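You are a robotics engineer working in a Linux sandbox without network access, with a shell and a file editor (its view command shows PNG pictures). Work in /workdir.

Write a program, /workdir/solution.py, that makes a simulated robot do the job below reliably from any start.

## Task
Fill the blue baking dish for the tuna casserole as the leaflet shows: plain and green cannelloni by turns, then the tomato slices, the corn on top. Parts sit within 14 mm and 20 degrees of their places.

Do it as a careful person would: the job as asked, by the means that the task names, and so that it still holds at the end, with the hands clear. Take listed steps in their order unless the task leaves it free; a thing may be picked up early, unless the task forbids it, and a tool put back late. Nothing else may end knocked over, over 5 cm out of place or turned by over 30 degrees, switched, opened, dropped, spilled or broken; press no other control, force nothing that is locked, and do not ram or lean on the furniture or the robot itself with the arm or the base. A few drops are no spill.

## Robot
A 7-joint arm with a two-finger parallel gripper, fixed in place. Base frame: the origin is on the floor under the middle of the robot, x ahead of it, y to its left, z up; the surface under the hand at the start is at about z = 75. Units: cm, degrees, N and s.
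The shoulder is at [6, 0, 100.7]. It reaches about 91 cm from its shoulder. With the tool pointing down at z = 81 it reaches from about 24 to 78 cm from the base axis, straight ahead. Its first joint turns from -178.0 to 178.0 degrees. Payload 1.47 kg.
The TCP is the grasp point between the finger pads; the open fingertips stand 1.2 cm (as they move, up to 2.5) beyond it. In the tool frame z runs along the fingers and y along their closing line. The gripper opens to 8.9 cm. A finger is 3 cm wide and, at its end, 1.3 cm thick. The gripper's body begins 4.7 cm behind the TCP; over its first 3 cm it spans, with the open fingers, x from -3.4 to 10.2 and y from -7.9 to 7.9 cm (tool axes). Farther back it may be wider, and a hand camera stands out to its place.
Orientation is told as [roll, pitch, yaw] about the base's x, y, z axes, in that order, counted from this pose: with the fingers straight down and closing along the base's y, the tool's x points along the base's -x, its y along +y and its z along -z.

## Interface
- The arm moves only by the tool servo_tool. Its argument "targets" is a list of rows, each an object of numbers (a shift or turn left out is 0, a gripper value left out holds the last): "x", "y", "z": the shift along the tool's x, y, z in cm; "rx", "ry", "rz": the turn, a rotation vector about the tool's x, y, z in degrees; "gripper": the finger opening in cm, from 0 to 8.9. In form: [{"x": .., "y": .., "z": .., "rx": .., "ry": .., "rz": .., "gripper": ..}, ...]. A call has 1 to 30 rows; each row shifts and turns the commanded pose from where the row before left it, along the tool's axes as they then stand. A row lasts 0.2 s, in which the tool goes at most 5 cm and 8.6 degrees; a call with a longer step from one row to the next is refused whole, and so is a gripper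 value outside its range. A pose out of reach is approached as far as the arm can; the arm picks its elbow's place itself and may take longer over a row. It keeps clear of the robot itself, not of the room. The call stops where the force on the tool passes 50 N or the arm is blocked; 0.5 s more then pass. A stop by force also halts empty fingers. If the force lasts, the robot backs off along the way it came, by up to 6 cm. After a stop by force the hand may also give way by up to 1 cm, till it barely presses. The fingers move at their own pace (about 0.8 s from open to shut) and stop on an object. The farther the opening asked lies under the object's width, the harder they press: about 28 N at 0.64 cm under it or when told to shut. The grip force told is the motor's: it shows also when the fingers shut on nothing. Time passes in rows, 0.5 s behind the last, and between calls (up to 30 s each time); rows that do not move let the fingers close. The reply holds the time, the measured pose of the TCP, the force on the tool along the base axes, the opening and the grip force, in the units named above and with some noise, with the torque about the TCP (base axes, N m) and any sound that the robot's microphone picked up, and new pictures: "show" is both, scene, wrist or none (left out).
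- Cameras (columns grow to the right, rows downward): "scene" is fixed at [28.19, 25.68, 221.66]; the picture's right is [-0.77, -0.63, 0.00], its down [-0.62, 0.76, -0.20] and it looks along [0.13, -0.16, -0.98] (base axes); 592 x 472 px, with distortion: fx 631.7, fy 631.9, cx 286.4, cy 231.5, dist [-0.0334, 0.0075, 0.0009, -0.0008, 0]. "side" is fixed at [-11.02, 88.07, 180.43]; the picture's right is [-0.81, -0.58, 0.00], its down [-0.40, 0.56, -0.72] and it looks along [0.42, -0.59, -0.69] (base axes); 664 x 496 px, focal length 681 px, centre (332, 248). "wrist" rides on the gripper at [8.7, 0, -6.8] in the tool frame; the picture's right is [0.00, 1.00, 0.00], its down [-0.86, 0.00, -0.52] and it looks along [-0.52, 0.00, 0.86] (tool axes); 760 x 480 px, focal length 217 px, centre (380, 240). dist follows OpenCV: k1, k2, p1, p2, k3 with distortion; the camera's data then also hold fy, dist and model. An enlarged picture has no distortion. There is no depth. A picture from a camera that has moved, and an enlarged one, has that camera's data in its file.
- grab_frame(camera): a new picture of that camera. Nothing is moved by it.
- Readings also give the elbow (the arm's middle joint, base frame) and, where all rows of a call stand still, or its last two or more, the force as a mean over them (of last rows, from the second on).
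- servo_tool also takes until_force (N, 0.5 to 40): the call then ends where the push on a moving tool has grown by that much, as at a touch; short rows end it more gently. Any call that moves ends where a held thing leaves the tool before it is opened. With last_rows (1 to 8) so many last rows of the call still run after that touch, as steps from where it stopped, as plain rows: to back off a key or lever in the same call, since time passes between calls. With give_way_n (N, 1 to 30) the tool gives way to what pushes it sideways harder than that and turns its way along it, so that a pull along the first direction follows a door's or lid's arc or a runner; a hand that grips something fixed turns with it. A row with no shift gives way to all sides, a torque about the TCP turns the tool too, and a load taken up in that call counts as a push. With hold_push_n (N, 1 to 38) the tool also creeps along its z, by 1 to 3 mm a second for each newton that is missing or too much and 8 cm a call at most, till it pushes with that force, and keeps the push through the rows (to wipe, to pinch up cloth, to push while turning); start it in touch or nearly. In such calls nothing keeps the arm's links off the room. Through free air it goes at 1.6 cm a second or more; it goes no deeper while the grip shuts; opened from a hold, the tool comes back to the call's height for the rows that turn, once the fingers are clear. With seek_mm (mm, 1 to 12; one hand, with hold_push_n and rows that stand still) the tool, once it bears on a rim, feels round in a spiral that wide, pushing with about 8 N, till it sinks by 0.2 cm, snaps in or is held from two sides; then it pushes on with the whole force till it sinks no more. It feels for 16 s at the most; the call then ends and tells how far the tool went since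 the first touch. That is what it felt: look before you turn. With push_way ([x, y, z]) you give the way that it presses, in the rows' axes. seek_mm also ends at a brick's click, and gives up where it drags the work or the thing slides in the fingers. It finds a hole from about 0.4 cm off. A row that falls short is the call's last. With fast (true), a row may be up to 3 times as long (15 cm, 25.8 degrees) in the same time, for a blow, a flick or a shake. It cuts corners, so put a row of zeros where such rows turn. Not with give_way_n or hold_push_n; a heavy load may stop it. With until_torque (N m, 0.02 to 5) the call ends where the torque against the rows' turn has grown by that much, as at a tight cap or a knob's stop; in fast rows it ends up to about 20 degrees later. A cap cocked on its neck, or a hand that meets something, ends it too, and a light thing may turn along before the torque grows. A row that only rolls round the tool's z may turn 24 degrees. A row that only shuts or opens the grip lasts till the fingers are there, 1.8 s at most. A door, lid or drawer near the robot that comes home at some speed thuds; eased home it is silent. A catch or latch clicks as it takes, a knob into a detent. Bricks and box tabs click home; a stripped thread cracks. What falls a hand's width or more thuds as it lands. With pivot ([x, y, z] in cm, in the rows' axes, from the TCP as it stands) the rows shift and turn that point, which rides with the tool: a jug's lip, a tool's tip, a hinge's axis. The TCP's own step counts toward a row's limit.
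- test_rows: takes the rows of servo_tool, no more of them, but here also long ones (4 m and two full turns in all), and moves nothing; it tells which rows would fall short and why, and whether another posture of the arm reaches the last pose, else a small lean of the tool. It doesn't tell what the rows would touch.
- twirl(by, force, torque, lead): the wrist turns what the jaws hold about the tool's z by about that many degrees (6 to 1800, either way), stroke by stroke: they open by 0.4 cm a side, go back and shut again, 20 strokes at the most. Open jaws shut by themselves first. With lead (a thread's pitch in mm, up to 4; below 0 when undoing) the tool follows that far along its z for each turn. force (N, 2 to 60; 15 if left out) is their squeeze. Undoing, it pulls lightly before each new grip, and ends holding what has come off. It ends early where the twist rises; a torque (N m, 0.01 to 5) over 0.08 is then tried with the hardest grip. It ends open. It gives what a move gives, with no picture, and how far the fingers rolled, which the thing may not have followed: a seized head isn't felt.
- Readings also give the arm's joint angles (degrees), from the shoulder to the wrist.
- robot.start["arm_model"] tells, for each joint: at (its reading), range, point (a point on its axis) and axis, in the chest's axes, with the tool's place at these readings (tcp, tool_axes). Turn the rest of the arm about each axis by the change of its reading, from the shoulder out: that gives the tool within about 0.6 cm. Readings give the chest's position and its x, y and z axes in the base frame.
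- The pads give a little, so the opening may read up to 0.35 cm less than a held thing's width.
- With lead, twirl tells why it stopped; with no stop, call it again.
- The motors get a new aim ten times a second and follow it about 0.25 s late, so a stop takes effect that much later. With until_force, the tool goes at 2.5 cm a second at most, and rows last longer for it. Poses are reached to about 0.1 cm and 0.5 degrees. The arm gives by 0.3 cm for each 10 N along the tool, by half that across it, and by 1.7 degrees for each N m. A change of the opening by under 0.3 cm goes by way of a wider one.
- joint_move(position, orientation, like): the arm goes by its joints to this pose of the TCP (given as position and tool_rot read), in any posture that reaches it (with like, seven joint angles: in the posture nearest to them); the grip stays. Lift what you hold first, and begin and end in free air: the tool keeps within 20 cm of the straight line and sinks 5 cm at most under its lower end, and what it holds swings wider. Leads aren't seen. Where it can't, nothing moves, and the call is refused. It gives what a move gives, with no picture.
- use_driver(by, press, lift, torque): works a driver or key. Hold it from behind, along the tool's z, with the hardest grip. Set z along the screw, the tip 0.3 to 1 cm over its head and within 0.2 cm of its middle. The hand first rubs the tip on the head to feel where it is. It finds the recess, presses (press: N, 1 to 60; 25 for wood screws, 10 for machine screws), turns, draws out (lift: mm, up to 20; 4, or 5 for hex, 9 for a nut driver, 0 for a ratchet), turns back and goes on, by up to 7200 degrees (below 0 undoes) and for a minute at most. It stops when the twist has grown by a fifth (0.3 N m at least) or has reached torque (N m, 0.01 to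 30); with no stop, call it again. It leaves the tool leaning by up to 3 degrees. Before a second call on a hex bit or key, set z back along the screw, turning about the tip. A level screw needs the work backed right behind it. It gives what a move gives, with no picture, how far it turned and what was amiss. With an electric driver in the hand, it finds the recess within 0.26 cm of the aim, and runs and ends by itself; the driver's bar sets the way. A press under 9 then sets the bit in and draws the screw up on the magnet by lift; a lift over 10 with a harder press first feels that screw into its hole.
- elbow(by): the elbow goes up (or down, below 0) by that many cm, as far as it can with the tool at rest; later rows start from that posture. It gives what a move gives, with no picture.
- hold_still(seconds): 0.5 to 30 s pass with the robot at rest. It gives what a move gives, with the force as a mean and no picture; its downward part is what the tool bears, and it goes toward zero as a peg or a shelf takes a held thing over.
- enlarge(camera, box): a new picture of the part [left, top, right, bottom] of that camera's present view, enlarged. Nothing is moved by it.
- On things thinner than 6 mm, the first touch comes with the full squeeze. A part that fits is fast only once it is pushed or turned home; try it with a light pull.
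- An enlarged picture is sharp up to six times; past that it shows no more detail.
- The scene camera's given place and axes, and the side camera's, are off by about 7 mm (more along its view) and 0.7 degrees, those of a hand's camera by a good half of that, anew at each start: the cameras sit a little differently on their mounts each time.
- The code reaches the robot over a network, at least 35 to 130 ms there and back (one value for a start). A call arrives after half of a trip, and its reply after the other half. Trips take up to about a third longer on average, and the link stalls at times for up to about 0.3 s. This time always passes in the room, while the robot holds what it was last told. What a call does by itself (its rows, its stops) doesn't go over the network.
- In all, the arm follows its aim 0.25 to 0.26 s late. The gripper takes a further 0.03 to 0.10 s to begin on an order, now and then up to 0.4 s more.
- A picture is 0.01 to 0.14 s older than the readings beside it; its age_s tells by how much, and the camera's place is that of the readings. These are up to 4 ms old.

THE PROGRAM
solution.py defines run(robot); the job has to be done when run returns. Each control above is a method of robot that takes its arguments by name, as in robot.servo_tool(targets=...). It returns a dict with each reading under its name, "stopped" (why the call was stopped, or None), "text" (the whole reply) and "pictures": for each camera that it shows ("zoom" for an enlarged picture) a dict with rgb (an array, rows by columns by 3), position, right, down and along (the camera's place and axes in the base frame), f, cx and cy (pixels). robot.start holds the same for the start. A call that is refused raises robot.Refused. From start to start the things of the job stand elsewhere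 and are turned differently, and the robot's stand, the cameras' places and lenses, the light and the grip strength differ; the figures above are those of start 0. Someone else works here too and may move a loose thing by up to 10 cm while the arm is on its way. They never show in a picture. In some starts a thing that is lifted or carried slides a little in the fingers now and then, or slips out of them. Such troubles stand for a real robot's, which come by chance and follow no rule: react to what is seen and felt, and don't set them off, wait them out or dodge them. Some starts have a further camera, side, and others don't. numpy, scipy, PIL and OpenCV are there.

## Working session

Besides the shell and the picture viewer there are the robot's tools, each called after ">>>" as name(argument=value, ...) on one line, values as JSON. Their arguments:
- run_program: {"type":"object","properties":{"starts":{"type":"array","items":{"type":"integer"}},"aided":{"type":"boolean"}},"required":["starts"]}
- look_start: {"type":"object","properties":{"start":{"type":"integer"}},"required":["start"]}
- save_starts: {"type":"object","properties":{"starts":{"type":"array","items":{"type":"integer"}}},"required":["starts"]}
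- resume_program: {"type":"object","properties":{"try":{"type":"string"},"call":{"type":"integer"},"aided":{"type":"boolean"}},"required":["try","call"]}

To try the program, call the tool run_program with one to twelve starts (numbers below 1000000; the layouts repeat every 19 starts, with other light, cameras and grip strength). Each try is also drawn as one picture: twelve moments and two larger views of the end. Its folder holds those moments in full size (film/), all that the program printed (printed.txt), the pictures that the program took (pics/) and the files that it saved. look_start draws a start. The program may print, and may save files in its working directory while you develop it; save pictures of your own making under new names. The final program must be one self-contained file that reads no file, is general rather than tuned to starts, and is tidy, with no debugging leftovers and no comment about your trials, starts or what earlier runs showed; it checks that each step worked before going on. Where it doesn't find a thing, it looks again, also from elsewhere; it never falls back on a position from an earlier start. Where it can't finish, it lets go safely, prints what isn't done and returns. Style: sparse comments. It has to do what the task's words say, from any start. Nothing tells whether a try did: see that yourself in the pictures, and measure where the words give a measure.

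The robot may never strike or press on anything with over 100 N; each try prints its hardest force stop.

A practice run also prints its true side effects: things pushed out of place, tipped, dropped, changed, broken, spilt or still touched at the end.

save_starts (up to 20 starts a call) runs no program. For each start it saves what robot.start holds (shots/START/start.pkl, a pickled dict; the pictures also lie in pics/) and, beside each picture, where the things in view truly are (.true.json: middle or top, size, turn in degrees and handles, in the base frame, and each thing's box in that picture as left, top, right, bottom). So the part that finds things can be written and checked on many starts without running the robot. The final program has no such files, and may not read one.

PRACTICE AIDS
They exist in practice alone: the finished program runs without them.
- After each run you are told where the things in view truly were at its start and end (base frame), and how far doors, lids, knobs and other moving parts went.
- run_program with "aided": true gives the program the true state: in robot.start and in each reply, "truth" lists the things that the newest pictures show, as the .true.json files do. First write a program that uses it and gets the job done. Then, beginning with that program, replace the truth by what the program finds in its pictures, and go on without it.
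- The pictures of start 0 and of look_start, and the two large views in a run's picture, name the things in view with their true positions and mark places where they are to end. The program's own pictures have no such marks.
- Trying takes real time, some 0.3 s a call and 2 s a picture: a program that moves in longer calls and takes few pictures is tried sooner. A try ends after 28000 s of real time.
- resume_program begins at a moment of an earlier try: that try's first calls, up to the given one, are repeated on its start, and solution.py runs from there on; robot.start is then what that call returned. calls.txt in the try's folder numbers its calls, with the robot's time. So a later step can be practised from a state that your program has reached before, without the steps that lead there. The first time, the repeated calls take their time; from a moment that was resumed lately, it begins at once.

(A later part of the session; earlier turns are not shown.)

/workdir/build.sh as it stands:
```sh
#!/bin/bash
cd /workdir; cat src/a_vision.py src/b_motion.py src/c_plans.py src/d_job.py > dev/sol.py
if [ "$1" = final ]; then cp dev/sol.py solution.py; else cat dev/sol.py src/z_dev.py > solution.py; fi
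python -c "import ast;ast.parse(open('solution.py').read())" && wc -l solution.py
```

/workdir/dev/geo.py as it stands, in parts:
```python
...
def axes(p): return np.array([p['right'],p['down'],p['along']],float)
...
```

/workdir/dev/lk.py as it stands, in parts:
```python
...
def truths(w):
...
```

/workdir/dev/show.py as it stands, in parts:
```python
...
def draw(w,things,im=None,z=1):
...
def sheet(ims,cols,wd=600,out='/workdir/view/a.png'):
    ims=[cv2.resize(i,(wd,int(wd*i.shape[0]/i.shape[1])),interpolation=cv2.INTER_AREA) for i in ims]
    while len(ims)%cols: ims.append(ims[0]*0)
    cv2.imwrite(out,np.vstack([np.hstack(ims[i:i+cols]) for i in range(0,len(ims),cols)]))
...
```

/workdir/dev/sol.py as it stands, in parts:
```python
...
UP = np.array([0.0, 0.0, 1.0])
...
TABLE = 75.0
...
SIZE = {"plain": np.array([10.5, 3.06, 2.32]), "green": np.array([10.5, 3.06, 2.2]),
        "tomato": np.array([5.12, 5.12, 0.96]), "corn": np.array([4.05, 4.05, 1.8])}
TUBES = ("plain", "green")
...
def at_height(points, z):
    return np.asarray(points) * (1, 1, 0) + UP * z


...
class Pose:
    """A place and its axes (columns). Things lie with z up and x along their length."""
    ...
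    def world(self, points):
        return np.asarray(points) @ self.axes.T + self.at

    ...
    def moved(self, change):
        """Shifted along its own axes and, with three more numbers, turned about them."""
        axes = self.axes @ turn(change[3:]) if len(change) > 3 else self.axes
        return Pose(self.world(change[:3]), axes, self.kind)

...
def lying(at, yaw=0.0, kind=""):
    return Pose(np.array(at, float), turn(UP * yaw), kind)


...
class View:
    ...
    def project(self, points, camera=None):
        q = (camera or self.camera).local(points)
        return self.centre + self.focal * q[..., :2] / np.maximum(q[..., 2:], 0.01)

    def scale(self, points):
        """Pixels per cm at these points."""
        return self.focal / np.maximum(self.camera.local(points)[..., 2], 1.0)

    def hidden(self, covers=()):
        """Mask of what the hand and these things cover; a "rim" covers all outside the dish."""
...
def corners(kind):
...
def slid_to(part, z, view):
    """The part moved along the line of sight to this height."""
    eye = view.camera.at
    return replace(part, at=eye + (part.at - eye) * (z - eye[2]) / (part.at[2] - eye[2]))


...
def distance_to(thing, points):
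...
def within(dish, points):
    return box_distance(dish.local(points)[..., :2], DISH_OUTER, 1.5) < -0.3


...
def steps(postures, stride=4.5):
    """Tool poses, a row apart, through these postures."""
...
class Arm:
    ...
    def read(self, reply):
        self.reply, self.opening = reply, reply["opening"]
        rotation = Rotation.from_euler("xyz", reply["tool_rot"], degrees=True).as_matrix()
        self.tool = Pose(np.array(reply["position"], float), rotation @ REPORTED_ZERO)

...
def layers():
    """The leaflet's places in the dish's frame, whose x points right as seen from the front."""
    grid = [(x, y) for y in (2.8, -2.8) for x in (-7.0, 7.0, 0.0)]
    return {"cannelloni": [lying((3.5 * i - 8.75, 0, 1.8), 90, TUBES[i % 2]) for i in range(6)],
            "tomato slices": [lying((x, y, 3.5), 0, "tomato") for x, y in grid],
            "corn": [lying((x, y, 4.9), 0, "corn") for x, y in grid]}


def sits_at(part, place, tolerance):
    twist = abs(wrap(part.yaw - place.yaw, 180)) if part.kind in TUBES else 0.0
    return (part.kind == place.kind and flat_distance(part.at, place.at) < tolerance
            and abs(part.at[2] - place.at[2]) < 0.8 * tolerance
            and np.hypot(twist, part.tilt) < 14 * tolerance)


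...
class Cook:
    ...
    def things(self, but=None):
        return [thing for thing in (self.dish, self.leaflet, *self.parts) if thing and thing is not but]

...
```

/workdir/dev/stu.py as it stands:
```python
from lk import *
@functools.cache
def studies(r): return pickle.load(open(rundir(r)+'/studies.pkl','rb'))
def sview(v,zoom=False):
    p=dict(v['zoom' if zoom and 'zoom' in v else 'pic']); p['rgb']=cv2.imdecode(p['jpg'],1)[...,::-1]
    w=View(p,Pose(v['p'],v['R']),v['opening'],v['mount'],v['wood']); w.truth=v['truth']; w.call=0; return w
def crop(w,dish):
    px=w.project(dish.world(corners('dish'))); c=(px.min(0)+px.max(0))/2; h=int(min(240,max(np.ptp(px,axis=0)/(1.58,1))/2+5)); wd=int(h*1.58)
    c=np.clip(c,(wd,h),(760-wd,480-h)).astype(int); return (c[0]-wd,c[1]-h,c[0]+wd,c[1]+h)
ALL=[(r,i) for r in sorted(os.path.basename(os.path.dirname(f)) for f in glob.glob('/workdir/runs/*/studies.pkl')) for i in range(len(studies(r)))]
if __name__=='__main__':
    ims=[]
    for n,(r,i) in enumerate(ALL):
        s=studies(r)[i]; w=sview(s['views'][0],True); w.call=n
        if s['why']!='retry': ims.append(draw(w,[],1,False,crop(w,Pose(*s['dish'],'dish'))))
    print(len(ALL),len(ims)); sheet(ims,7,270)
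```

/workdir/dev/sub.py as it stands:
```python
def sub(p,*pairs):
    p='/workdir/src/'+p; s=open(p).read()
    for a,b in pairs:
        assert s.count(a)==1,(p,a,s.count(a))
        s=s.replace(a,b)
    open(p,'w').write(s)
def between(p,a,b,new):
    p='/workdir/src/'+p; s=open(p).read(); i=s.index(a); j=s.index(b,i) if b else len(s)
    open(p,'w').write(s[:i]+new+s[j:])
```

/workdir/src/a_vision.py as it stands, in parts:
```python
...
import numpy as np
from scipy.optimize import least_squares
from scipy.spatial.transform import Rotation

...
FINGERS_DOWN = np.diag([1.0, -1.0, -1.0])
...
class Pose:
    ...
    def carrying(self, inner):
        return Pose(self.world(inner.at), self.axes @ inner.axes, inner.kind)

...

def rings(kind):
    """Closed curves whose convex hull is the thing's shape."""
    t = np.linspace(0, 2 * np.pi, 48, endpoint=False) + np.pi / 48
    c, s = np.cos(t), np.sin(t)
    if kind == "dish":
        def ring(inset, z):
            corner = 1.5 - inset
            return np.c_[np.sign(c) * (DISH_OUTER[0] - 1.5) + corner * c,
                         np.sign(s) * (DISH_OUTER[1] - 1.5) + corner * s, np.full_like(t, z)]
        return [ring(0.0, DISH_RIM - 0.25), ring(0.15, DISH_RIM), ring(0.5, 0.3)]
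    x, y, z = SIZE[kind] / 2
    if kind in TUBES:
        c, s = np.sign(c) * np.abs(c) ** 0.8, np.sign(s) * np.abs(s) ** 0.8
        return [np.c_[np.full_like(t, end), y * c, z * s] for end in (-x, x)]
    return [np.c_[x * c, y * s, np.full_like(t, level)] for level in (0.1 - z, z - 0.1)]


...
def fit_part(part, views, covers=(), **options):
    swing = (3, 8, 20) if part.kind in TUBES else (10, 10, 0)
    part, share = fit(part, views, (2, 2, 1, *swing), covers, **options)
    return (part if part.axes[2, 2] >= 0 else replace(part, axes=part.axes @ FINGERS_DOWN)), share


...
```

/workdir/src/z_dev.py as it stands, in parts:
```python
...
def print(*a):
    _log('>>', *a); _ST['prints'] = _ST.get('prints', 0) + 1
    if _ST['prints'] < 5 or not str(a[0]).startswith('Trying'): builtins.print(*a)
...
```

View /workdir/view/a.png

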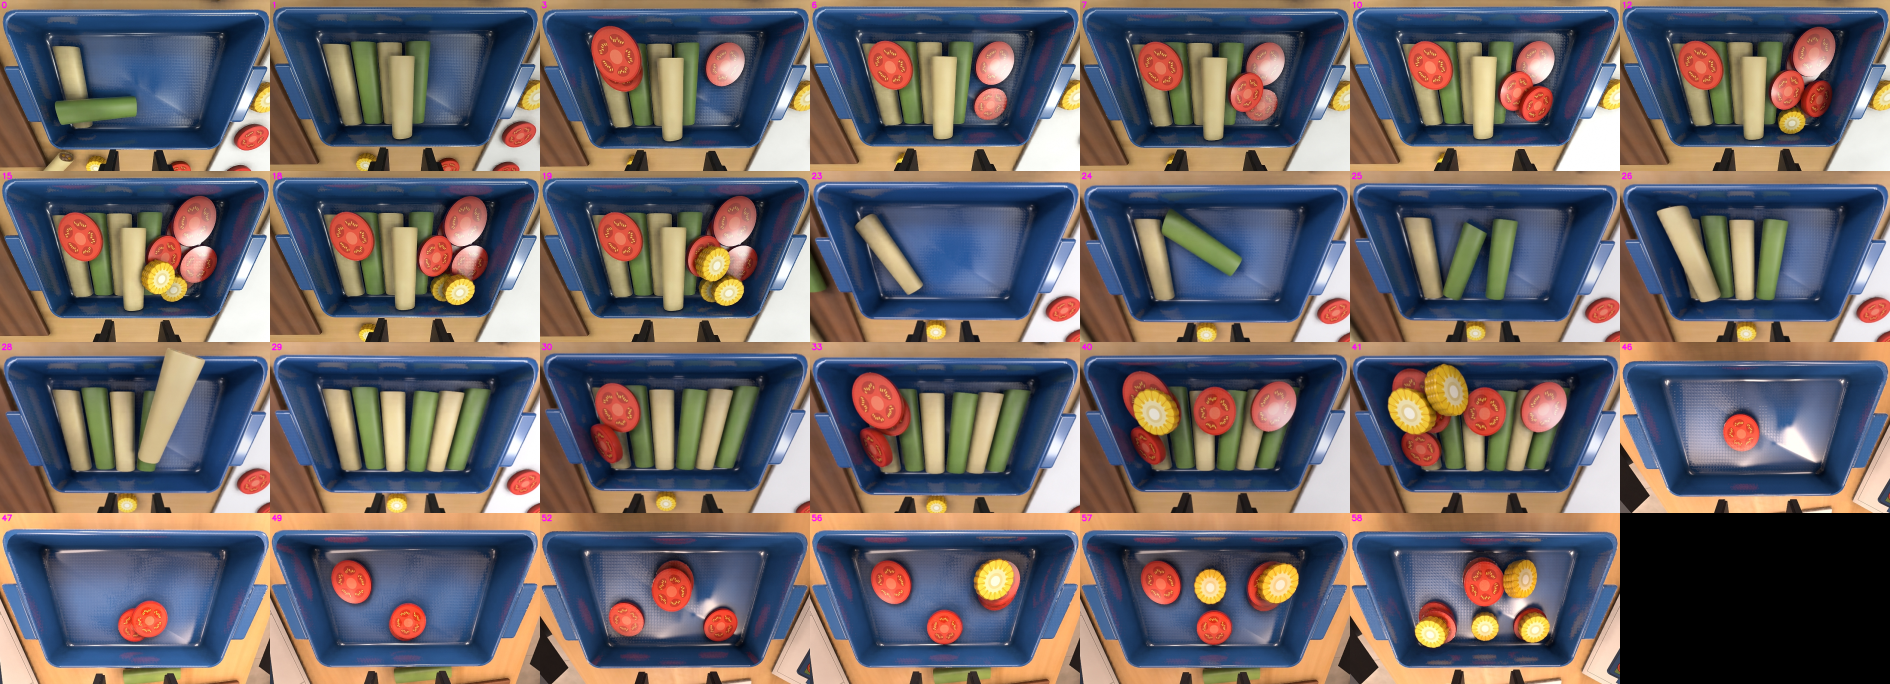

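```bash
cd /workdir/dev && cat > study_core.py <<'EOF'
from sol import *
from scipy.ndimage import binary_fill_holes
RANDOM = np.random.default_rng(0)


class Evidence:
    """What views from above the dish tell of a part of one kind, given the other things."""

    def __init__(self, views, kind, dish, others):
        self.views, self.kind, self.dish = views, kind, dish
        self.neighbours = [other for other in others if other.kind in SIZE and distance_to(dish, other.at) < 8]
        self.gains = []
        for view in views:
            own = view.maps[kind]
            if kind not in TUBES:
                own = np.maximum(own, binary_fill_holes(own > 0.5) * (1 - view.maps["green"]))
            # Glare and tubes of the other colour may hide it, so they say little against it.
            excused = np.max([view.maps[c] for c in ("white", *(TUBES if kind in TUBES else ()))], axis=0)
            gain = own * (1 - 0.6 * view.hidden([replace(dish, kind="rim")])) - (1 - own) * (1 - 0.8 * excused)
            taken = view.hidden([other for other in others if other.kind in (kind, "leaflet")])
            self.gains.append(np.where(taken > 0, np.minimum(gain, 0) * (1 - view.hand), gain).astype(np.float32))
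        half = SIZE[kind] / 2
        self.shell = corners(kind)[::2]
        self.core = np.vstack([self.shell[::4] * (1 - half[2] / half) * share for share in (1.0, 0.6, 0.2)])

    def support(self, part):
        """The area in cm² that it explains, less what speaks against it there."""
        points, total = part.world(self.shell), 0.0
        for view, gain in zip(self.views, self.gains):
            hull = cv2.convexHull(np.clip(view.project(points), 0, np.array(gain.shape[::-1]) - 1).astype(np.float32))
            x, y, width, height = cv2.boundingRect(hull)
            mask = cv2.fillConvexPoly(np.zeros((height, width), np.uint8), np.int32((hull - (x, y)) * 16), 1, shift=4)
            total += cv2.mean(gain[y:y + height, x:x + width], mask)[0] * cv2.contourArea(hull) / view.scale(self.dish.at + 3 * UP) ** 2
        core = part.world(self.core)
        room = min(core[:, 2].min() - TABLE - 0.6, *(distance_to(thing, core).min() for thing in (self.dish, *self.neighbours)))
        return total / len(self.views) - 8 * max(0.0, SIZE[self.kind][2] / 2 - 0.15 - room)

    def climb(self, part, freedom, tries=400):
        """Improve a pose by random steps."""
        start = part
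        best = (self.support(part), part)
        for size in np.geomspace(1.0, 0.06, tries):
            part = best[1].moved(RANDOM.normal(size=6) * freedom * size * (RANDOM.random(6) < 0.5))
            best = max(best, (self.support(part) - 0.1 * np.linalg.norm(part.at - start.at), part), key=lambda entry: entry[0])
        return best

    def refit(self, part, level):
        free = self.climb(part, np.array([1, 1, 1, 15, 15, 15]))
        flat = self.climb(lying(at_height(free[1].at, level), free[1].yaw, self.kind), np.array([1, 1, 0, 0, 0, 10]), 150)
        self.last = free[0] - flat[0]
        return flat if flat[0] > free[0] - MARGIN[self.kind] else free

    def search(self, level):
        """The best pose for one more part, from guesses all over the colour that is unexplained."""
        guesses = []
        for view, gain in zip(self.views, self.gains):
            rows, columns = np.nonzero(cv2.erode(gain, np.ones((5, 5), np.uint8)) > 0.5)
            for i in RANDOM.integers(len(rows), size=400) if len(rows) else ():
                at = view.camera.world((*((columns[i], rows[i]) - view.centre) / view.focal, 1.0))
                guess = slid_to(lying(at, RANDOM.uniform(0, 360), self.kind), level + abs(RANDOM.normal()) * 3, view)
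                guesses.append(guess.moved(RANDOM.normal(size=6) * (0.7, 0.7, 0, 0, 50 * RANDOM.random(), 0)))
        best = sorted(guesses, key=self.support)[-8:]
        rough = [self.climb(guess, np.array([1.5, 1.5, 1.5, 25, 25, 25]), 200) for guess in best]
        return self.refit(max(rough, key=lambda entry: entry[0])[1], level) if rough else (0.0, None)

MARGIN = dict(plain=1.5, green=1.5, tomato=1.0, corn=1.0)
LOG = []
def study(views, dish, parts, others, kinds, level):
    """The parts in the dish that best explain these views, starting from the believed ones."""
    def refitted(parts):
        for part in list(parts):
            parts = [other for other in parts if other is not part]
            e = Evidence(views, part.kind, dish, others + parts)
            support, part = e.refit(part, level)
            part.s, part.m = support, e.last
            parts += [part] * int(support > 0.06 * SIZE[part.kind][:2].prod())
        return parts

    parts = refitted(parts)
    for kind in sorted(kinds):
        for _ in range(6):
            support, part = Evidence(views, kind, dish, others + parts).search(level)
            if support < 0.12 * SIZE[kind][:2].prod():
                break
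            parts.append(part)
    return refitted(refitted(parts))
EOF
cat > ev4.py <<'EOF'
from stu import *
import time
from multiprocessing import Pool
if os.environ.get('CORE','1')=='1': from study_core import *
ZOOM=int(os.environ.get('ZOOM',1)); NV=int(os.environ.get('NV',3)); BLIND=int(os.environ.get('BLIND',0))
def load(n):
    r,i=ALL[n]; s=studies(r)[i]; dish=Pose(*s['dish'],'dish'); V=[sview(v,ZOOM) for v in s['views'][:NV]]
    th=[Pose(a,x,k) for k,a,x in s['things'] if k!='dish']; mine=[t for t in th if t.kind in s['kinds'] and within(dish,t.at)]
    return s,dish,V,mine,[t for t in th if t not in mine and (t.kind in s['kinds'] or t.kind=='leaflet')]
def job(n):
    s,dish,V,mine,others=load(n); t0=time.time()
    P=study(V,dish,[] if BLIND else mine,others,s['kinds'],75+s['level']); dt=time.time()-t0
    T=[t for t in truths(V[0]) if t.kind in s['kinds'] and within(dish,t.at)]; D=[t for t in truths(V[0]) if t.kind=='dish'][0]
    off=D.at-dish.at; out=[]
    for t in T:
        p=min((p for p in P if p.kind==t.kind),key=lambda p:np.linalg.norm(p.at-t.at),default=None); tt=min(t.t['tilt'],180-t.t['tilt'])
        if p is None: out.append('MISS%s'%t.kind[0]); continue
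        e=p.at+off-t.at; bad=np.hypot(*e[:2])>.5 or abs(e[2])>.4 or abs(p.tilt-tt)>12
        if bad or os.environ.get('V'): out.append('%s%s z%.1f xy%.1f dz%.1f t%.0f/%d s%.0f m%.1f'%('!'*int(bad),t.kind[0],t.at[2]-75,np.hypot(*e[:2]),e[2],p.tilt,tt,getattr(p,'s',0),getattr(p,'m',0)))
    return n,'%d %.0fs %d/%d '%(n,dt,len(P),len(T))+' | '.join(out),P
if __name__=='__main__':
    N=[int(a) for a in sys.argv[1:]] or [n for n,(r,i) in enumerate(ALL) if studies(r)[i]['why']!='retry']
    with Pool(2) as Q: R=Q.map(job,N,1)
    for n,l,P in R: print(l)
    pickle.dump({n:P for n,l,P in R},open('ev4.pkl','wb'))
EOF
OMP_NUM_THREADS=1 V=1 python ev4.py 0 1 3 23 24 25 26 28 29 30 33 41
```

```text
0 15s 2/2 p z1.8 xy0.3 dz0.0 t0/0 s21 m0.6 | !g z3.3 xy0.3 dz0.4 t23/18 s30 m18.9
1 23s 5/5 p z4.0 xy0.1 dz0.0 t19/18 s19 m15.7 | p z1.8 xy0.2 dz0.0 t0/0 s31 m0.0 | g z1.8 xy0.1 dz0.0 t0/0 s20 m0.0 | p z1.8 xy0.0 dz0.0 t0/0 s16 m0.0 | g z1.8 xy0.1 dz0.0 t0/0 s33 m0.1
3 12s 3/3 t z3.5 xy0.2 dz0.0 t0/0 s6 m-0.0 | t z1.1 xy0.1 dz0.4 t11/0 s23 m9.8 | t z4.5 xy0.2 dz0.0 t5/0 s14 m10.6
23 3s 1/1 p z1.8 xy0.1 dz0.0 t0/0 s34 m0.6
24 11s 2/2 p z1.8 xy0.0 dz0.0 t0/0 s33 m0.3 | g z1.8 xy0.1 dz0.0 t0/0 s38 m-0.0
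25 14s 3/3 g z1.8 xy0.1 dz0.0 t0/0 s31 m0.3 | p z1.8 xy0.1 dz0.0 t0/0 s33 m0.1 | g z1.8 xy0.0 dz0.0 t0/0 s32 m0.0
26 22s 5/5 p z4.2 xy0.2 dz-0.0 t11/5 s20 m29.0 | p z1.8 xy0.0 dz0.0 t0/0 s32 m0.5 | g z1.8 xy0.1 dz0.0 t0/0 s29 m0.1 | p z1.8 xy0.0 dz0.0 t0/0 s5 m0.3 | g z1.8 xy0.0 dz0.0 t0/0 s33 m0.2
28 23s 5/5 p z5.9 xy0.2 dz0.1 t16/19 s59 m52.2 | p z1.8 xy0.0 dz0.0 t0/0 s30 m0.2 | g z1.8 xy0.1 dz0.0 t0/0 s34 m0.3 | p z1.8 xy0.1 dz0.0 t0/0 s33 m0.0 | g z1.8 xy0.1 dz0.0 t0/0 s8 m0.1
29 18s 6/6 p z1.8 xy0.1 dz0.0 t0/0 s33 m0.0 | g z1.8 xy0.1 dz0.0 t0/0 s33 m0.0 | p z1.8 xy0.1 dz0.0 t0/0 s32 m0.5 | g z1.8 xy0.1 dz0.0 t0/0 s34 m0.1 | p z1.8 xy0.1 dz0.0 t0/0 s33 m0.0 | g z1.8 xy0.1 dz0.0 t0/0 s33 m0.2
30 11s 2/2 t z4.1 xy0.2 dz0.0 t32/34 s15 m5.6 | t z3.5 xy0.0 dz0.0 t0/0 s31 m0.0
33 14s 3/3 t z4.1 xy0.2 dz0.1 t32/34 s15 m5.5 | t z3.5 xy0.1 dz0.0 t0/0 s6 m0.0 | t z4.5 xy0.0 dz0.0 t2/0 s15 m10.5
41 10s 2/1 c z5.9 xy0.2 dz0.0 t1/0 s30 m5.3
```

```bash
cd /workdir/dev && export OMP_NUM_THREADS=1; echo nozoom; ZOOM=0 python ev4.py | cut -c1-150 | awk '/!|MISS/ || substr($3,1,1)!=substr($3,3,1)'; echo blind;  BLIND=1 python ev4.py | cut -c1-150| awk '/!|MISS/ || substr($3,1,1)!=substr($3,3,1)'; echo zoom; python ev4.py | cut -c1-150| awk '/!|MISS/ || substr($3,1,1)!=substr($3,3,1)'
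```

```text
nozoom
0 4s 2/2 !g z3.3 xy0.3 dz0.6 t26/18 s30 m19.0
1 12s 5/5 !p z4.0 xy0.2 dz0.1 t31/18 s19 m15.2
6 10s 3/3 !t z1.1 xy0.2 dz0.4 t12/0 s23 m9.3
7 12s 4/4 !t z1.1 xy0.1 dz0.5 t12/0 s20 m13.7 | !t z2.9 xy0.3 dz0.6 t0/19 s10 m0.8
10 18s 4/4 !t z1.1 xy0.1 dz0.3 t14/0 s20 m13.2 | !t z1.1 xy0.3 dz1.2 t5/0 s12 m8.0 | !t z2.9 xy0.3 dz0.6 t0/19 s12 m0.3
12 5s 1/1 !c z2.5 xy0.1 dz0.3 t31/7 s10 m5.4
15 7s 2/2 !c z2.5 xy0.2 dz0.3 t26/0 s7 m6.6 | !c z4.9 xy0.1 dz0.0 t0/23 s12 m0.5
18 3s 2/2 !c z4.3 xy0.3 dz0.6 t0/0 s7 m0.5 | !c z2.5 xy0.0 dz0.2 t30/0 s5 m9.2
19 7s 2/3 !c z4.3 xy0.5 dz0.6 t0/0 s14 m0.0 | !c z2.5 xy1.2 dz2.4 t0/0 s14 m0.0
41 7s 2/1 
49 8s 3/3 !t z1.1 xy0.0 dz0.4 t6/0 s24 m8.8 | !t z1.1 xy1.0 dz0.6 t13/0 s3 m7.2 | !t z2.1 xy0.1 dz-0.4 t13/0 s3 m7.2
52 7s 3/4 !t z1.1 xy0.6 dz1.4 t16/0 s25 m1.9 | !t z2.1 xy0.4 dz0.4 t16/0 s25 m1.9 | !t z1.1 xy0.1 dz0.4 t2/0 s16 m5.8
57 4s 2/2 !c z1.5 xy0.0 dz0.3 t24/0 s15 m9.4
58 7s 4/3 !c z1.5 xy0.1 dz0.4 t31/0 s10 m7.9
blind
6 20s 3/3 !t z1.1 xy0.1 dz0.4 t10/0 s15 m6.1
7 26s 4/4 !t z1.1 xy0.2 dz0.4 t13/0 s20 m13.5 | !t z2.9 xy0.3 dz0.6 t0/19 s10 m0.8
10 24s 4/4 !t z1.1 xy0.1 dz0.5 t11/0 s18 m13.3 | !t z1.1 xy0.3 dz1.4 t6/0 s12 m8.1 | !t z2.9 xy0.3 dz0.6 t0/19 s12 m0.2
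15 14s 2/2 !c z4.9 xy0.1 dz0.0 t0/23 s12 m0.5
18 12s 2/2 !c z4.3 xy0.4 dz0.6 t0/0 s7 m0.8
19 14s 2/3 !c z4.3 xy0.6 dz0.6 t0/0 s14 m0.2 | !c z2.5 xy1.1 dz2.4 t0/0 s14 m0.2
41 17s 2/1 
47 15s 2/2 !t z2.1 xy0.4 dz1.0 t23/0 s10 m1.4 | !t z1.1 xy0.1 dz0.6 t11/0 s8 m8.6
49 17s 2/3 !t z1.1 xy1.0 dz1.2 t13/0 s18 m2.6 | !t z2.1 xy0.1 dz0.2 t13/0 s18 m2.6
52 23s 3/4 !t z1.1 xy0.6 dz1.3 t9/0 s25 m2.2
58 21s 4/3 
zoom
0 14s 2/2 !g z3.3 xy0.3 dz0.4 t23/18 s30 m18.9
7 16s 4/4 !t z1.1 xy0.1 dz0.5 t12/0 s20 m13.4 | !t z2.9 xy0.3 dz0.6 t0/19 s10 m0.8
10 20s 4/4 !t z1.1 xy0.1 dz0.4 t14/0 s18 m7.0 | !t z1.1 xy0.4 dz1.6 t14/0 s11 m4.0 | !t z2.9 xy0.3 dz1.1 t14/19 s13 m3.0
12 5s 1/1 !c z2.5 xy0.1 dz0.1 t67/7 s10 m5.5
15 14s 2/2 !c z2.5 xy0.1 dz-0.1 t57/0 s7 m7.5 | !c z4.9 xy0.1 dz0.0 t0/23 s12 m0.1
18 7s 2/2 !c z4.3 xy0.4 dz0.6 t0/0 s7 m0.9 | !c z2.5 xy0.0 dz0.2 t22/0 s5 m11.1
19 10s 2/3 !c z4.3 xy0.6 dz0.6 t0/0 s14 m0.3 | !c z2.5 xy1.1 dz2.4 t0/0 s14 m0.3
40 5s 1/1 !c z5.9 xy0.1 dz0.0 t45/0 s29 m4.5
41 11s 2/1 
47 6s 2/2 !t z2.1 xy0.3 dz0.6 t14/0 s10 m1.8 | !t z1.1 xy0.1 dz0.5 t7/0 s8 m6.8
49 10s 2/3 !t z1.1 xy1.0 dz1.1 t9/0 s18 m2.6
52 11s 3/4 !t z1.1 xy0.7 dz1.3 t9/0 s25 m2.2 | !t z1.1 xy0.7 dz1.4 t58/0 s12 m3.4
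58 10s 4/3 !c z1.5 xy0.0 dz0.4 t30/0 s10 m7.4
```

```bash
cd /workdir/dev && cat > sh4.py <<'EOF'
from ev4 import *
R=pickle.load(open('ev4.pkl','rb')); ims=[]
for n in map(int,sys.argv[1:]):
    s,dish,V,mine,others=load(n)
    for w,c in zip([*V[:3],V[1]],(0,0,0,1)): w.call=n; ims.append(draw(w,R[n],1,c,crop(w,dish)))
sheet(ims,4,470)
EOF
python sh4.py 40 15 10 58
```

```text
(no output)
```

View /workdir/view/a.png

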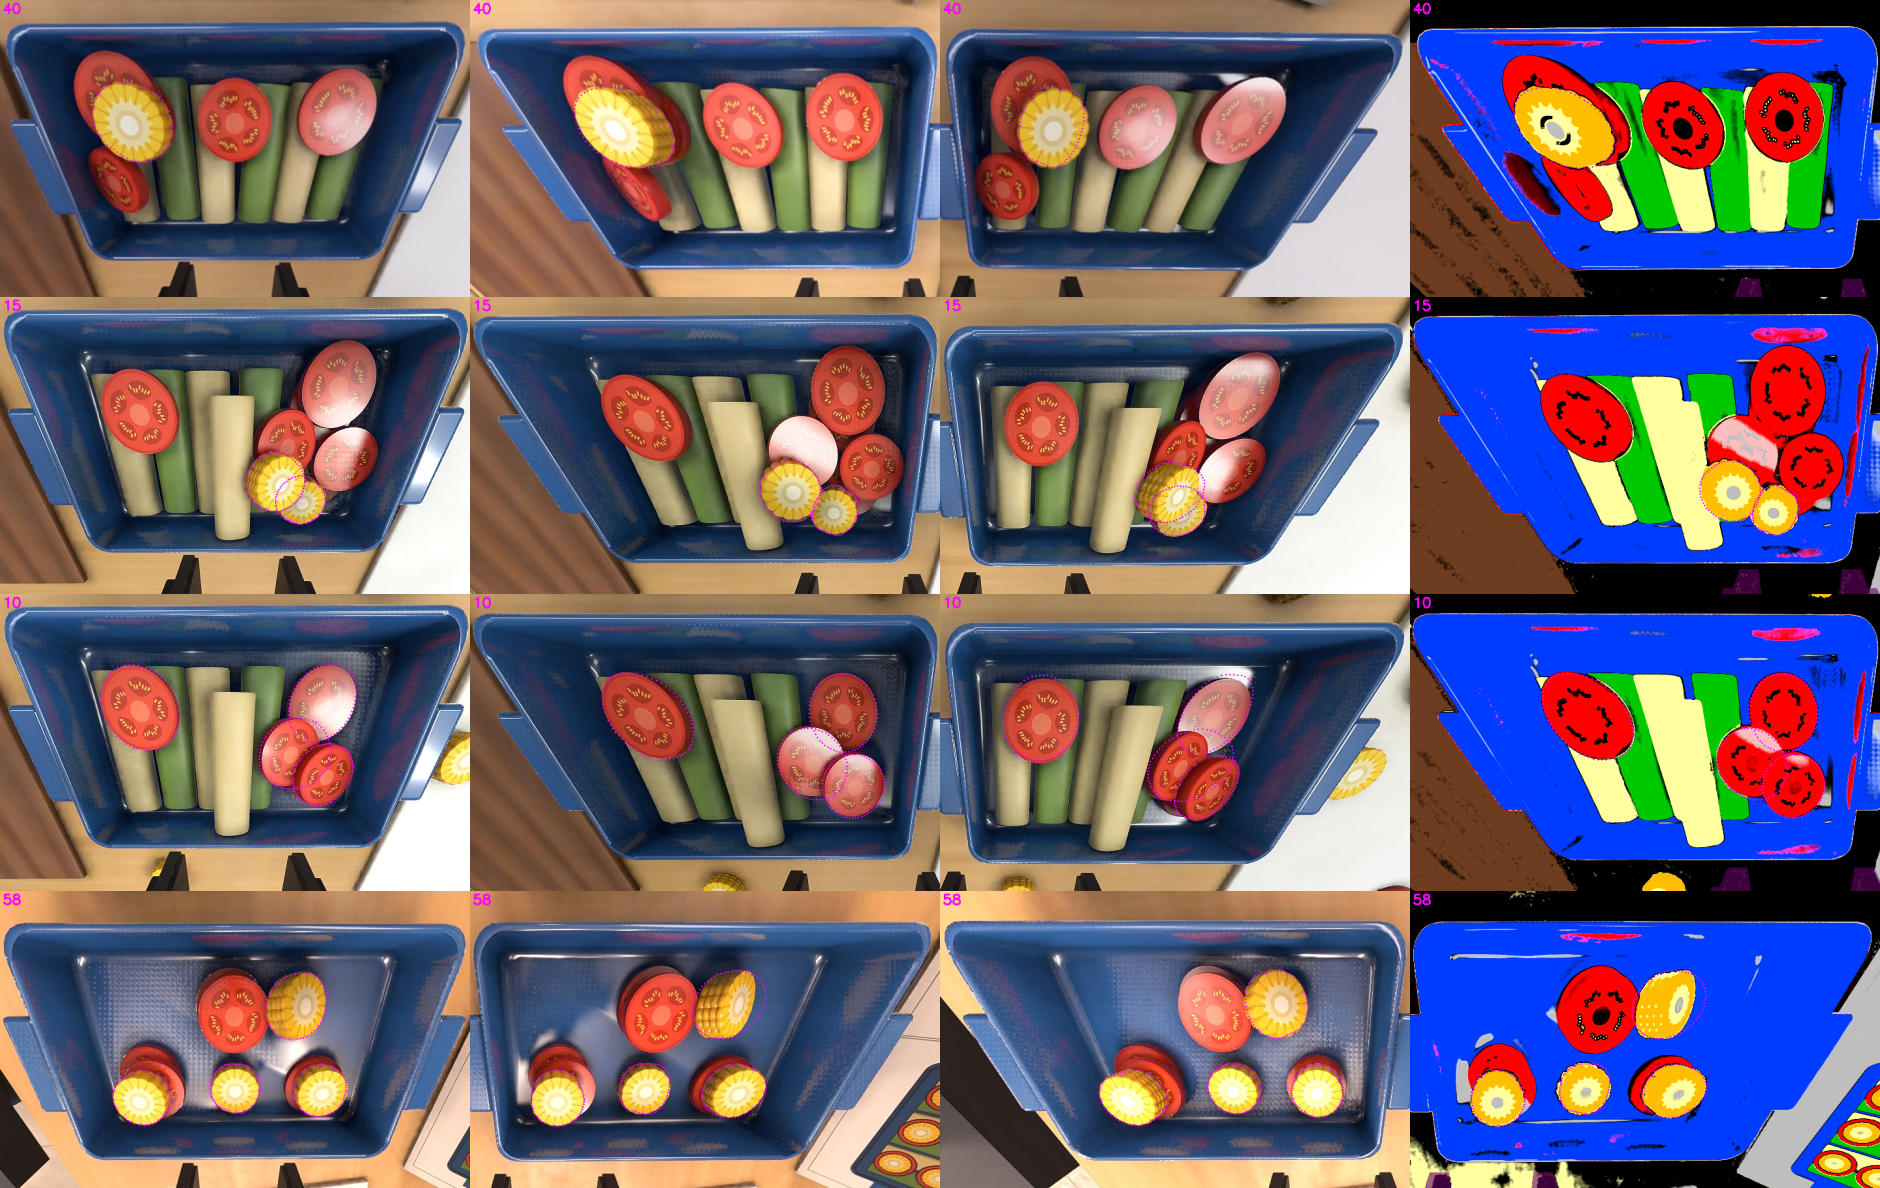

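```bash
cd /workdir/dev && python - <<'EOF'
s=open('study_core.py').read()
s=s.replace("from scipy.ndimage import binary_fill_holes","from scipy.ndimage import binary_fill_holes\nfrom scipy.optimize import differential_evolution, minimize\nimport os\nOPT=os.environ.get('OPT','de')")
s=s.replace("own = view.maps[kind]\n","own = view.maps[kind] * (1 - view.maps['dish'])\n")
s=s.replace("""        self.last = free[0] - flat[0]
""","""        if OPT == 'de' and flat[0] < free[0] - 0.3:
            reach = np.array([1.5, 1.5, 2, 60, 30, 20] if self.kind in TUBES else [1.5, 1.5, 2, 60, 60, 0])
            base = free[1]
            r = differential_evolution(lambda c: 0.01 * (p := base.moved(c * reach)).tilt - self.support(p), [(-1, 1)] * 6, x0=np.zeros(6), popsize=6, maxiter=50, polish=False, seed=0, tol=0.002)
            free = (self.support(base.moved(r.x * reach)), base.moved(r.x * reach))
        self.last = free[0] - flat[0]
""")
s=s.replace("""    return refitted(refitted(parts))""","""    parts = refitted(parts)
    if os.environ.get('POL'):
        for p in parts:
            if abs(p.at[2] - level) > 0.01:
                q, share = fit_part(p, views, [o for o in parts if o.at[2] > p.at[2] + 0.3], reaches=(0.4, 0.3, 0.25))
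                if share > 0.4: p.at, p.axes = q.at, q.axes
    return parts""")
open('study_core.py','w').write(s)
s=open('ev4.py').read()
s=s.replace("        if bad or os","        if bad: BAD.append(1)\n        if bad or os").replace("out=[]\n","out=[]; BAD=[]\n")
open('ev4.py','w').write(s)
EOF
export OMP_NUM_THREADS=1; F() { cut -c1-150 | awk '/!|MISS/ || substr($3,1,1)!=substr($3,3,1)'; }; echo de; python ev4.py | F; echo de+pol; POL=1 python ev4.py | F
```

```text
de
7 25s 4/4 !t z1.1 xy0.1 dz0.4 t12/0 s20 m13.8 | !t z2.9 xy0.3 dz0.6 t0/19 s10 m1.0
10 31s 4/4 !t z1.1 xy0.1 dz0.4 t13/0 s18 m13.4 | !t z1.1 xy0.3 dz1.4 t5/0 s12 m8.1 | !t z2.9 xy0.4 dz0.6 t0/19 s12 m-0.2
15 29s 3/2 !c z4.9 xy0.3 dz0.6 t29/23 s2 m7.7
18 15s 2/2 !c z4.3 xy0.4 dz0.6 t0/0 s7 m0.9
19 11s 2/3 !c z4.3 xy0.6 dz0.6 t0/0 s14 m0.3 | !c z2.5 xy1.1 dz2.4 t0/0 s14 m0.3
41 15s 2/1 
49 18s 2/3 !t z1.1 xy1.0 dz1.1 t5/0 s18 m2.6
52 21s 3/4 !t z1.1 xy0.7 dz1.3 t8/0 s25 m2.2
58 17s 4/3 
de+pol
6 15s 3/3 !t z1.1 xy0.1 dz0.4 t11/0 s15 m6.1
7 26s 4/4 !t z1.1 xy0.2 dz0.4 t13/0 s20 m13.8 | !t z2.9 xy0.3 dz0.6 t0/19 s10 m1.0
10 22s 4/4 !t z1.1 xy0.1 dz0.4 t13/0 s18 m13.4 | !t z1.1 xy0.5 dz1.7 t14/0 s12 m8.1 | !t z2.9 xy0.4 dz0.6 t0/19 s12 m-0.2
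15 11s 2/2 !c z4.9 xy0.1 dz0.0 t0/23 s12 m0.5
18 18s 2/2 !c z4.3 xy0.5 dz0.6 t0/0 s7 m0.9
19 16s 3/3 !c z4.3 xy0.4 dz0.6 t0/0 s7 m0.9
41 14s 2/1 
49 20s 2/3 !t z1.1 xy1.0 dz1.0 t3/0 s18 m2.6
52 21s 3/4 !t z1.1 xy1.1 dz1.1 t1/0 s25 m2.2
58 14s 4/3 
```

```bash
cd /workdir/dev && cat > /tmp/e.py <<'EOF'
import sys; sys.path.insert(0,'/workdir/dev')
from sub import *
sub('a_vision.py',("from scipy.optimize import least_squares\n","from scipy.ndimage import binary_fill_holes\nfrom scipy.optimize import differential_evolution, least_squares\n"))
EOF
python /tmp/e.py; cat > ../src/b_study.py <<'EOF'


# ---------------------------------------------------------------- parts that may lie on each other

class Evidence:
    """What views from above the dish say about one part, given the other things."""

    def __init__(self, views, kind, dish, others):
        self.views, self.kind, self.gains = views, kind, []
        self.solids = [dish, *(other for other in others if distance_to(dish, other.at) < 8)]
        for view in views:
            own = view.maps[kind] * (1 - view.maps["dish"])
            if kind not in TUBES:
                own = np.maximum(own, binary_fill_holes(own > 0.5) * (1 - view.maps["green"]))
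            # Glare, or a tube of the other colour, may hide it and so says little against it.
            excused = np.max([view.maps[c] for c in ("white", *(TUBES if kind in TUBES else ()))], axis=0)
            taken = view.hidden([replace(dish, kind="rim"), *(other for other in others if other.kind == kind)])
            gain = own * (1 - taken) - (1 - own) * (1 - 0.8 * excused) * (1 - view.hand)
            self.gains.append(np.float32(gain / view.scale(dish.at + 3 * UP) ** 2 / SIZE[kind][:2].prod()))
        self.shell = corners(kind)[::2]
        self.core = np.vstack([self.shell[::4] * (1 - SIZE[kind][2] / SIZE[kind]) * share for share in (1, 0.6, 0.2)])

    def support(self, part):
        """The colour that a part here would explain, in its own areas, less what speaks against it."""
        points, total = part.world(self.shell), 0.0
        for view, gain in zip(self.views, self.gains):
            hull = cv2.convexHull(np.float32(np.clip(view.project(points), 0, np.array(gain.shape[::-1]) - 1)))
            x, y, width, height = cv2.boundingRect(hull)
            mask = cv2.fillConvexPoly(np.zeros((height, width), np.uint8), np.int32((hull - (x, y)) * 16), 1, shift=4)
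            total += cv2.mean(gain[y:y + height, x:x + width], mask)[0] * cv2.contourArea(hull)
        core = part.world(self.core)
        room = min(core[:, 2].min() - TABLE - 0.6, *(distance_to(solid, core).min() for solid in self.solids))
        return total / len(self.views) - 0.35 * max(0.0, SIZE[self.kind][2] / 2 - 0.15 - room)

    def best_near(self, part, reach):
        def cost(change):
            moved = part.moved(change * reach)
            return 0.0004 * moved.tilt + 0.004 * np.linalg.norm(moved.at - part.at) - self.support(moved)

        best = differential_evolution(cost, [(-1, 1)] * 6, x0=np.zeros(6), popsize=6, maxiter=50,
                                      tol=0, atol=0.001, polish=False, seed=0)
        return part.moved(best.x * reach)

    def flat(self, part, level):
        return self.best_near(lying(at_height(part.at, level), part.yaw, self.kind), (1.5, 1.5, 0, 0, 0, 20))

    def refit(self, part, level):
        """The part flat at the layer's level, unless the views clearly show otherwise."""
        free = self.best_near(part, (1.5, 1.5, 2, 60, 30, 20) if self.kind in TUBES else (1.5, 1.5, 2, 60, 60, 0))
        flat = self.flat(free, level)
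        return flat if self.support(flat) > self.support(free) - 0.045 else face_up(free)

    def search(self, level):
        """One more part, from guesses all over the colour that is unexplained; or None."""
        random, guesses = np.random.default_rng(0), []
        for view, gain in zip(self.views, self.gains):
            pixels = np.argwhere(cv2.erode(gain, np.ones((7, 7), np.uint8)) > 0)[:, ::-1]
            for pixel in random.permutation(pixels)[::4][:400]:
                at = view.camera.world((*(pixel - view.centre) / view.focal, 1.0))
                guess = slid_to(lying(at, random.uniform(0, 360), self.kind), level + 3 * abs(random.normal()), view)
                guesses.append(guess.moved(random.normal(size=6) * (0.7, 0.7, 0, 0, 50 * random.random(), 0)))
        best = max((self.best_near(guess, (2.5, 2.5, 2.5, 45, 45, 35))
                    for guess in sorted(guesses, key=self.support)[-3:]), key=self.support, default=None)
        return best if best and self.support(best) > 0.12 else None


def study(views, dish, believed, others, kinds, level):
    """The parts of these kinds that best explain the views, beginning with those believed in place."""
    def given(parts, kind, but=None):
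        return Evidence(views, kind, dish, [part for part in others + parts if part is not but])

    parts = [given(believed, part.kind, part).flat(part, level) for part in believed]
    for kind in sorted(kinds):
        while len(parts) < 7 and (part := given(parts, kind).search(level)):
            parts.append(part)
    for _ in range(2):
        for old in sorted(parts, key=lambda part: -part.at[2]):
            parts.remove(old)
            evidence = given(parts, old.kind)
            part = evidence.refit(old, level)
            if evidence.support(part) > 0.06:
                parts.append(part)
        if all(part.at[2] == level for part in parts):
            break
    return parts
EOF
cat > /tmp/e.py <<'EOF'
import sys; sys.path.insert(0,'/workdir/dev')
from sub import *
sub('a_vision.py',("""    return (part if part.axes[2, 2] >= 0 else replace(part, axes=part.axes @ FINGERS_DOWN)), share
""","""    return face_up(part), share
"""),("""def rings(kind):""","""def face_up(part):
    return part if part.axes[2, 2] >= 0 else replace(part, axes=part.axes @ FINGERS_DOWN)


def rings(kind):"""))
EOF
python /tmp/e.py; cd ..; sed -i 's#src/b_motion.py#src/b_motion.py src/b_study.py#' build.sh; ./build.sh; cd dev; python - <<'EOF'
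s=open('ev4.py').read()
s=s.replace("if os.environ.get('CORE','1')=='1': from study_core import *\n","""_refit=Evidence.refit
def refit(self,part,level):
    got=[]; bn=self.best_near; self.best_near=lambda *a: got.append(bn(*a)) or got[-1]
    p=_refit(self,part,level); p.s=100*self.support(p); p.m=100*(self.support(got[0])-self.support(got[1])); return p
Evidence.refit=refit
""")
s=s.replace("[] if BLIND else mine,others","[] if BLIND else [m for m in mine if any(sits_at(m,dish.carrying(p),1.35) for L in layers().values() for p in L)],others").replace(" or t.kind=='leaflet')]",")]")
open('ev4.py','w').write(s)
EOF
export OMP_NUM_THREADS=1; V=1 python ev4.py 0 1 3 23 24 25 26 28 29 30 33 40 41 15 58| sed 's/ xy0.[012] dz-\?0.[01]//g'
```

```text
1699 solution.py
0 15s 2/2 p z1.8 t0/0 s64 m2.3 | g z3.3 t19/18 s95 m76.7
1 41s 5/5 p z4.0 t8/18 s60 m60.0 | p z1.8 t0/0 s97 m0.2 | g z1.8 t0/0 s61 m0.1 | p z1.8 t0/0 s48 m0.0 | g z1.8 t0/0 s102 m0.9
3 24s 3/3 t z3.5 t0/0 s23 m0.0 | t z1.1 xy0.1 dz0.4 t11/0 s89 m37.1 | t z4.5 t3/0 s54 m43.9
23 12s 1/1 p z1.8 t0/0 s105 m2.1
24 14s 2/2 p z1.8 t0/0 s102 m0.7 | g z1.8 t0/0 s118 m0.8
25 13s 3/3 g z1.8 t0/0 s97 m1.1 | p z1.8 t0/0 s102 m1.5 | g z1.8 t0/0 s101 m0.1
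26 37s 5/5 p z4.2 t2/5 s62 m90.7 | p z1.8 t0/0 s100 m1.7 | g z1.8 t0/0 s89 m0.0 | p z1.8 t0/0 s16 m1.0 | g z1.8 t0/0 s102 m0.1
28 34s 5/5 p z5.9 xy0.3 dz-0.2 t19/19 s178 m164.2 | p z1.8 t0/0 s95 m1.0 | g z1.8 t0/0 s105 m1.3 | p z1.8 t0/0 s101 m2.1 | g z1.8 t0/0 s25 m0.3
29 17s 6/6 p z1.8 t0/0 s102 m-0.1 | g z1.8 t0/0 s101 m0.2 | p z1.8 t0/0 s101 m1.0 | g z1.8 t0/0 s106 m0.5 | p z1.8 t0/0 s102 m2.1 | g z1.8 t0/0 s102 m0.8
30 9s 2/2 t z4.1 t33/34 s57 m21.2 | t z3.5 t0/0 s118 m0.0
33 22s 3/3 t z4.1 t32/34 s57 m21.0 | !t z3.5 xy0.2 dz1.1 t20/0 s24 m20.9 | !t z4.5 xy0.0 dz-0.4 t19/0 s39 m8.8
40 7s 1/1 c z5.9 t1/0 s184 m34.9
41 21s 3/1 !c z5.9 xy0.2 dz0.8 t30/0 s55 m65.1
15 13s 2/2 c z2.5 t3/0 s44 m39.6 | !c z4.9 t0/23 s71 m2.9
58 20s 4/3 c z3.5 t2/0 s83 m21.5 | c z1.5 t3/0 s65 m47.4 | c z2.5 t31/32 s105 m65.2
```

```bash
cd /workdir; ls; ls src dev runs | head -100; wc -l src/*; cat build.sh; nproc
```

```text
build.sh
dev
pics
runs
shots
solution.py
src
src_v1
src_v2
start0
view
dev:
base.py
cal.pkl
clip.py
col.pkl
col.py
ev1.py
ev2.py
ev3.pkl
ev3.py
ev4.pkl
ev4.py
exp1.py
exp2.py
exp_head.py
geo.py
grip.py
lay.py
leaf.pkl
leaf.py
leaf2.py
lg.sh
light.py
lk.py
rect.py
sh3.py
sh4.py
shapefit.py
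sheet.py
show.py
sol.py
st.py
stu.py
study_core.py
sub.py
t1.py
t2.py
t3.py
t4.py
tile.py
truemount.pkl
tubes.py

runs:
002_start1
003_start5
004_start2
005_start14
006_start14
007_start19
007_start20
007_start21
007_start22
007_start23
007_start24
007_start26
007_start28
007_start32
007_start34
007_start36
007_start37
008_start14
009_start38
009_start40
009_start41
009_start46
009_start47
009_start48
009_start51
009_start53
010_start58
010_start59
010_start62
010_start65
010_start67
010_start68
011_start58
012_start61
012_start63
012_start64
013_start77
013_start80
013_start82
013_start83
013_start88
013_start90
013_start92
013_start93
013_start94
014_start100
014_start96
014_start97
014_start98

src:
a_vision.py
b_motion.py
b_study.py
c_plans.py
d_job.py
  586 src/a_vision.py
  183 src/b_motion.py
   85 src/b_study.py
  247 src/c_plans.py
  504 src/d_job.py
   94 src/z_dev.py
 1699 total
#!/bin/bash
cd /workdir; cat src/a_vision.py src/b_motion.py src/b_study.py src/c_plans.py src/d_job.py > dev/sol.py
if [ "$1" = final ]; then cp dev/sol.py solution.py; else cat dev/sol.py src/z_dev.py > solution.py; fi
python -c "import ast;ast.parse(open('solution.py').read())" && wc -l solution.py
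2
```

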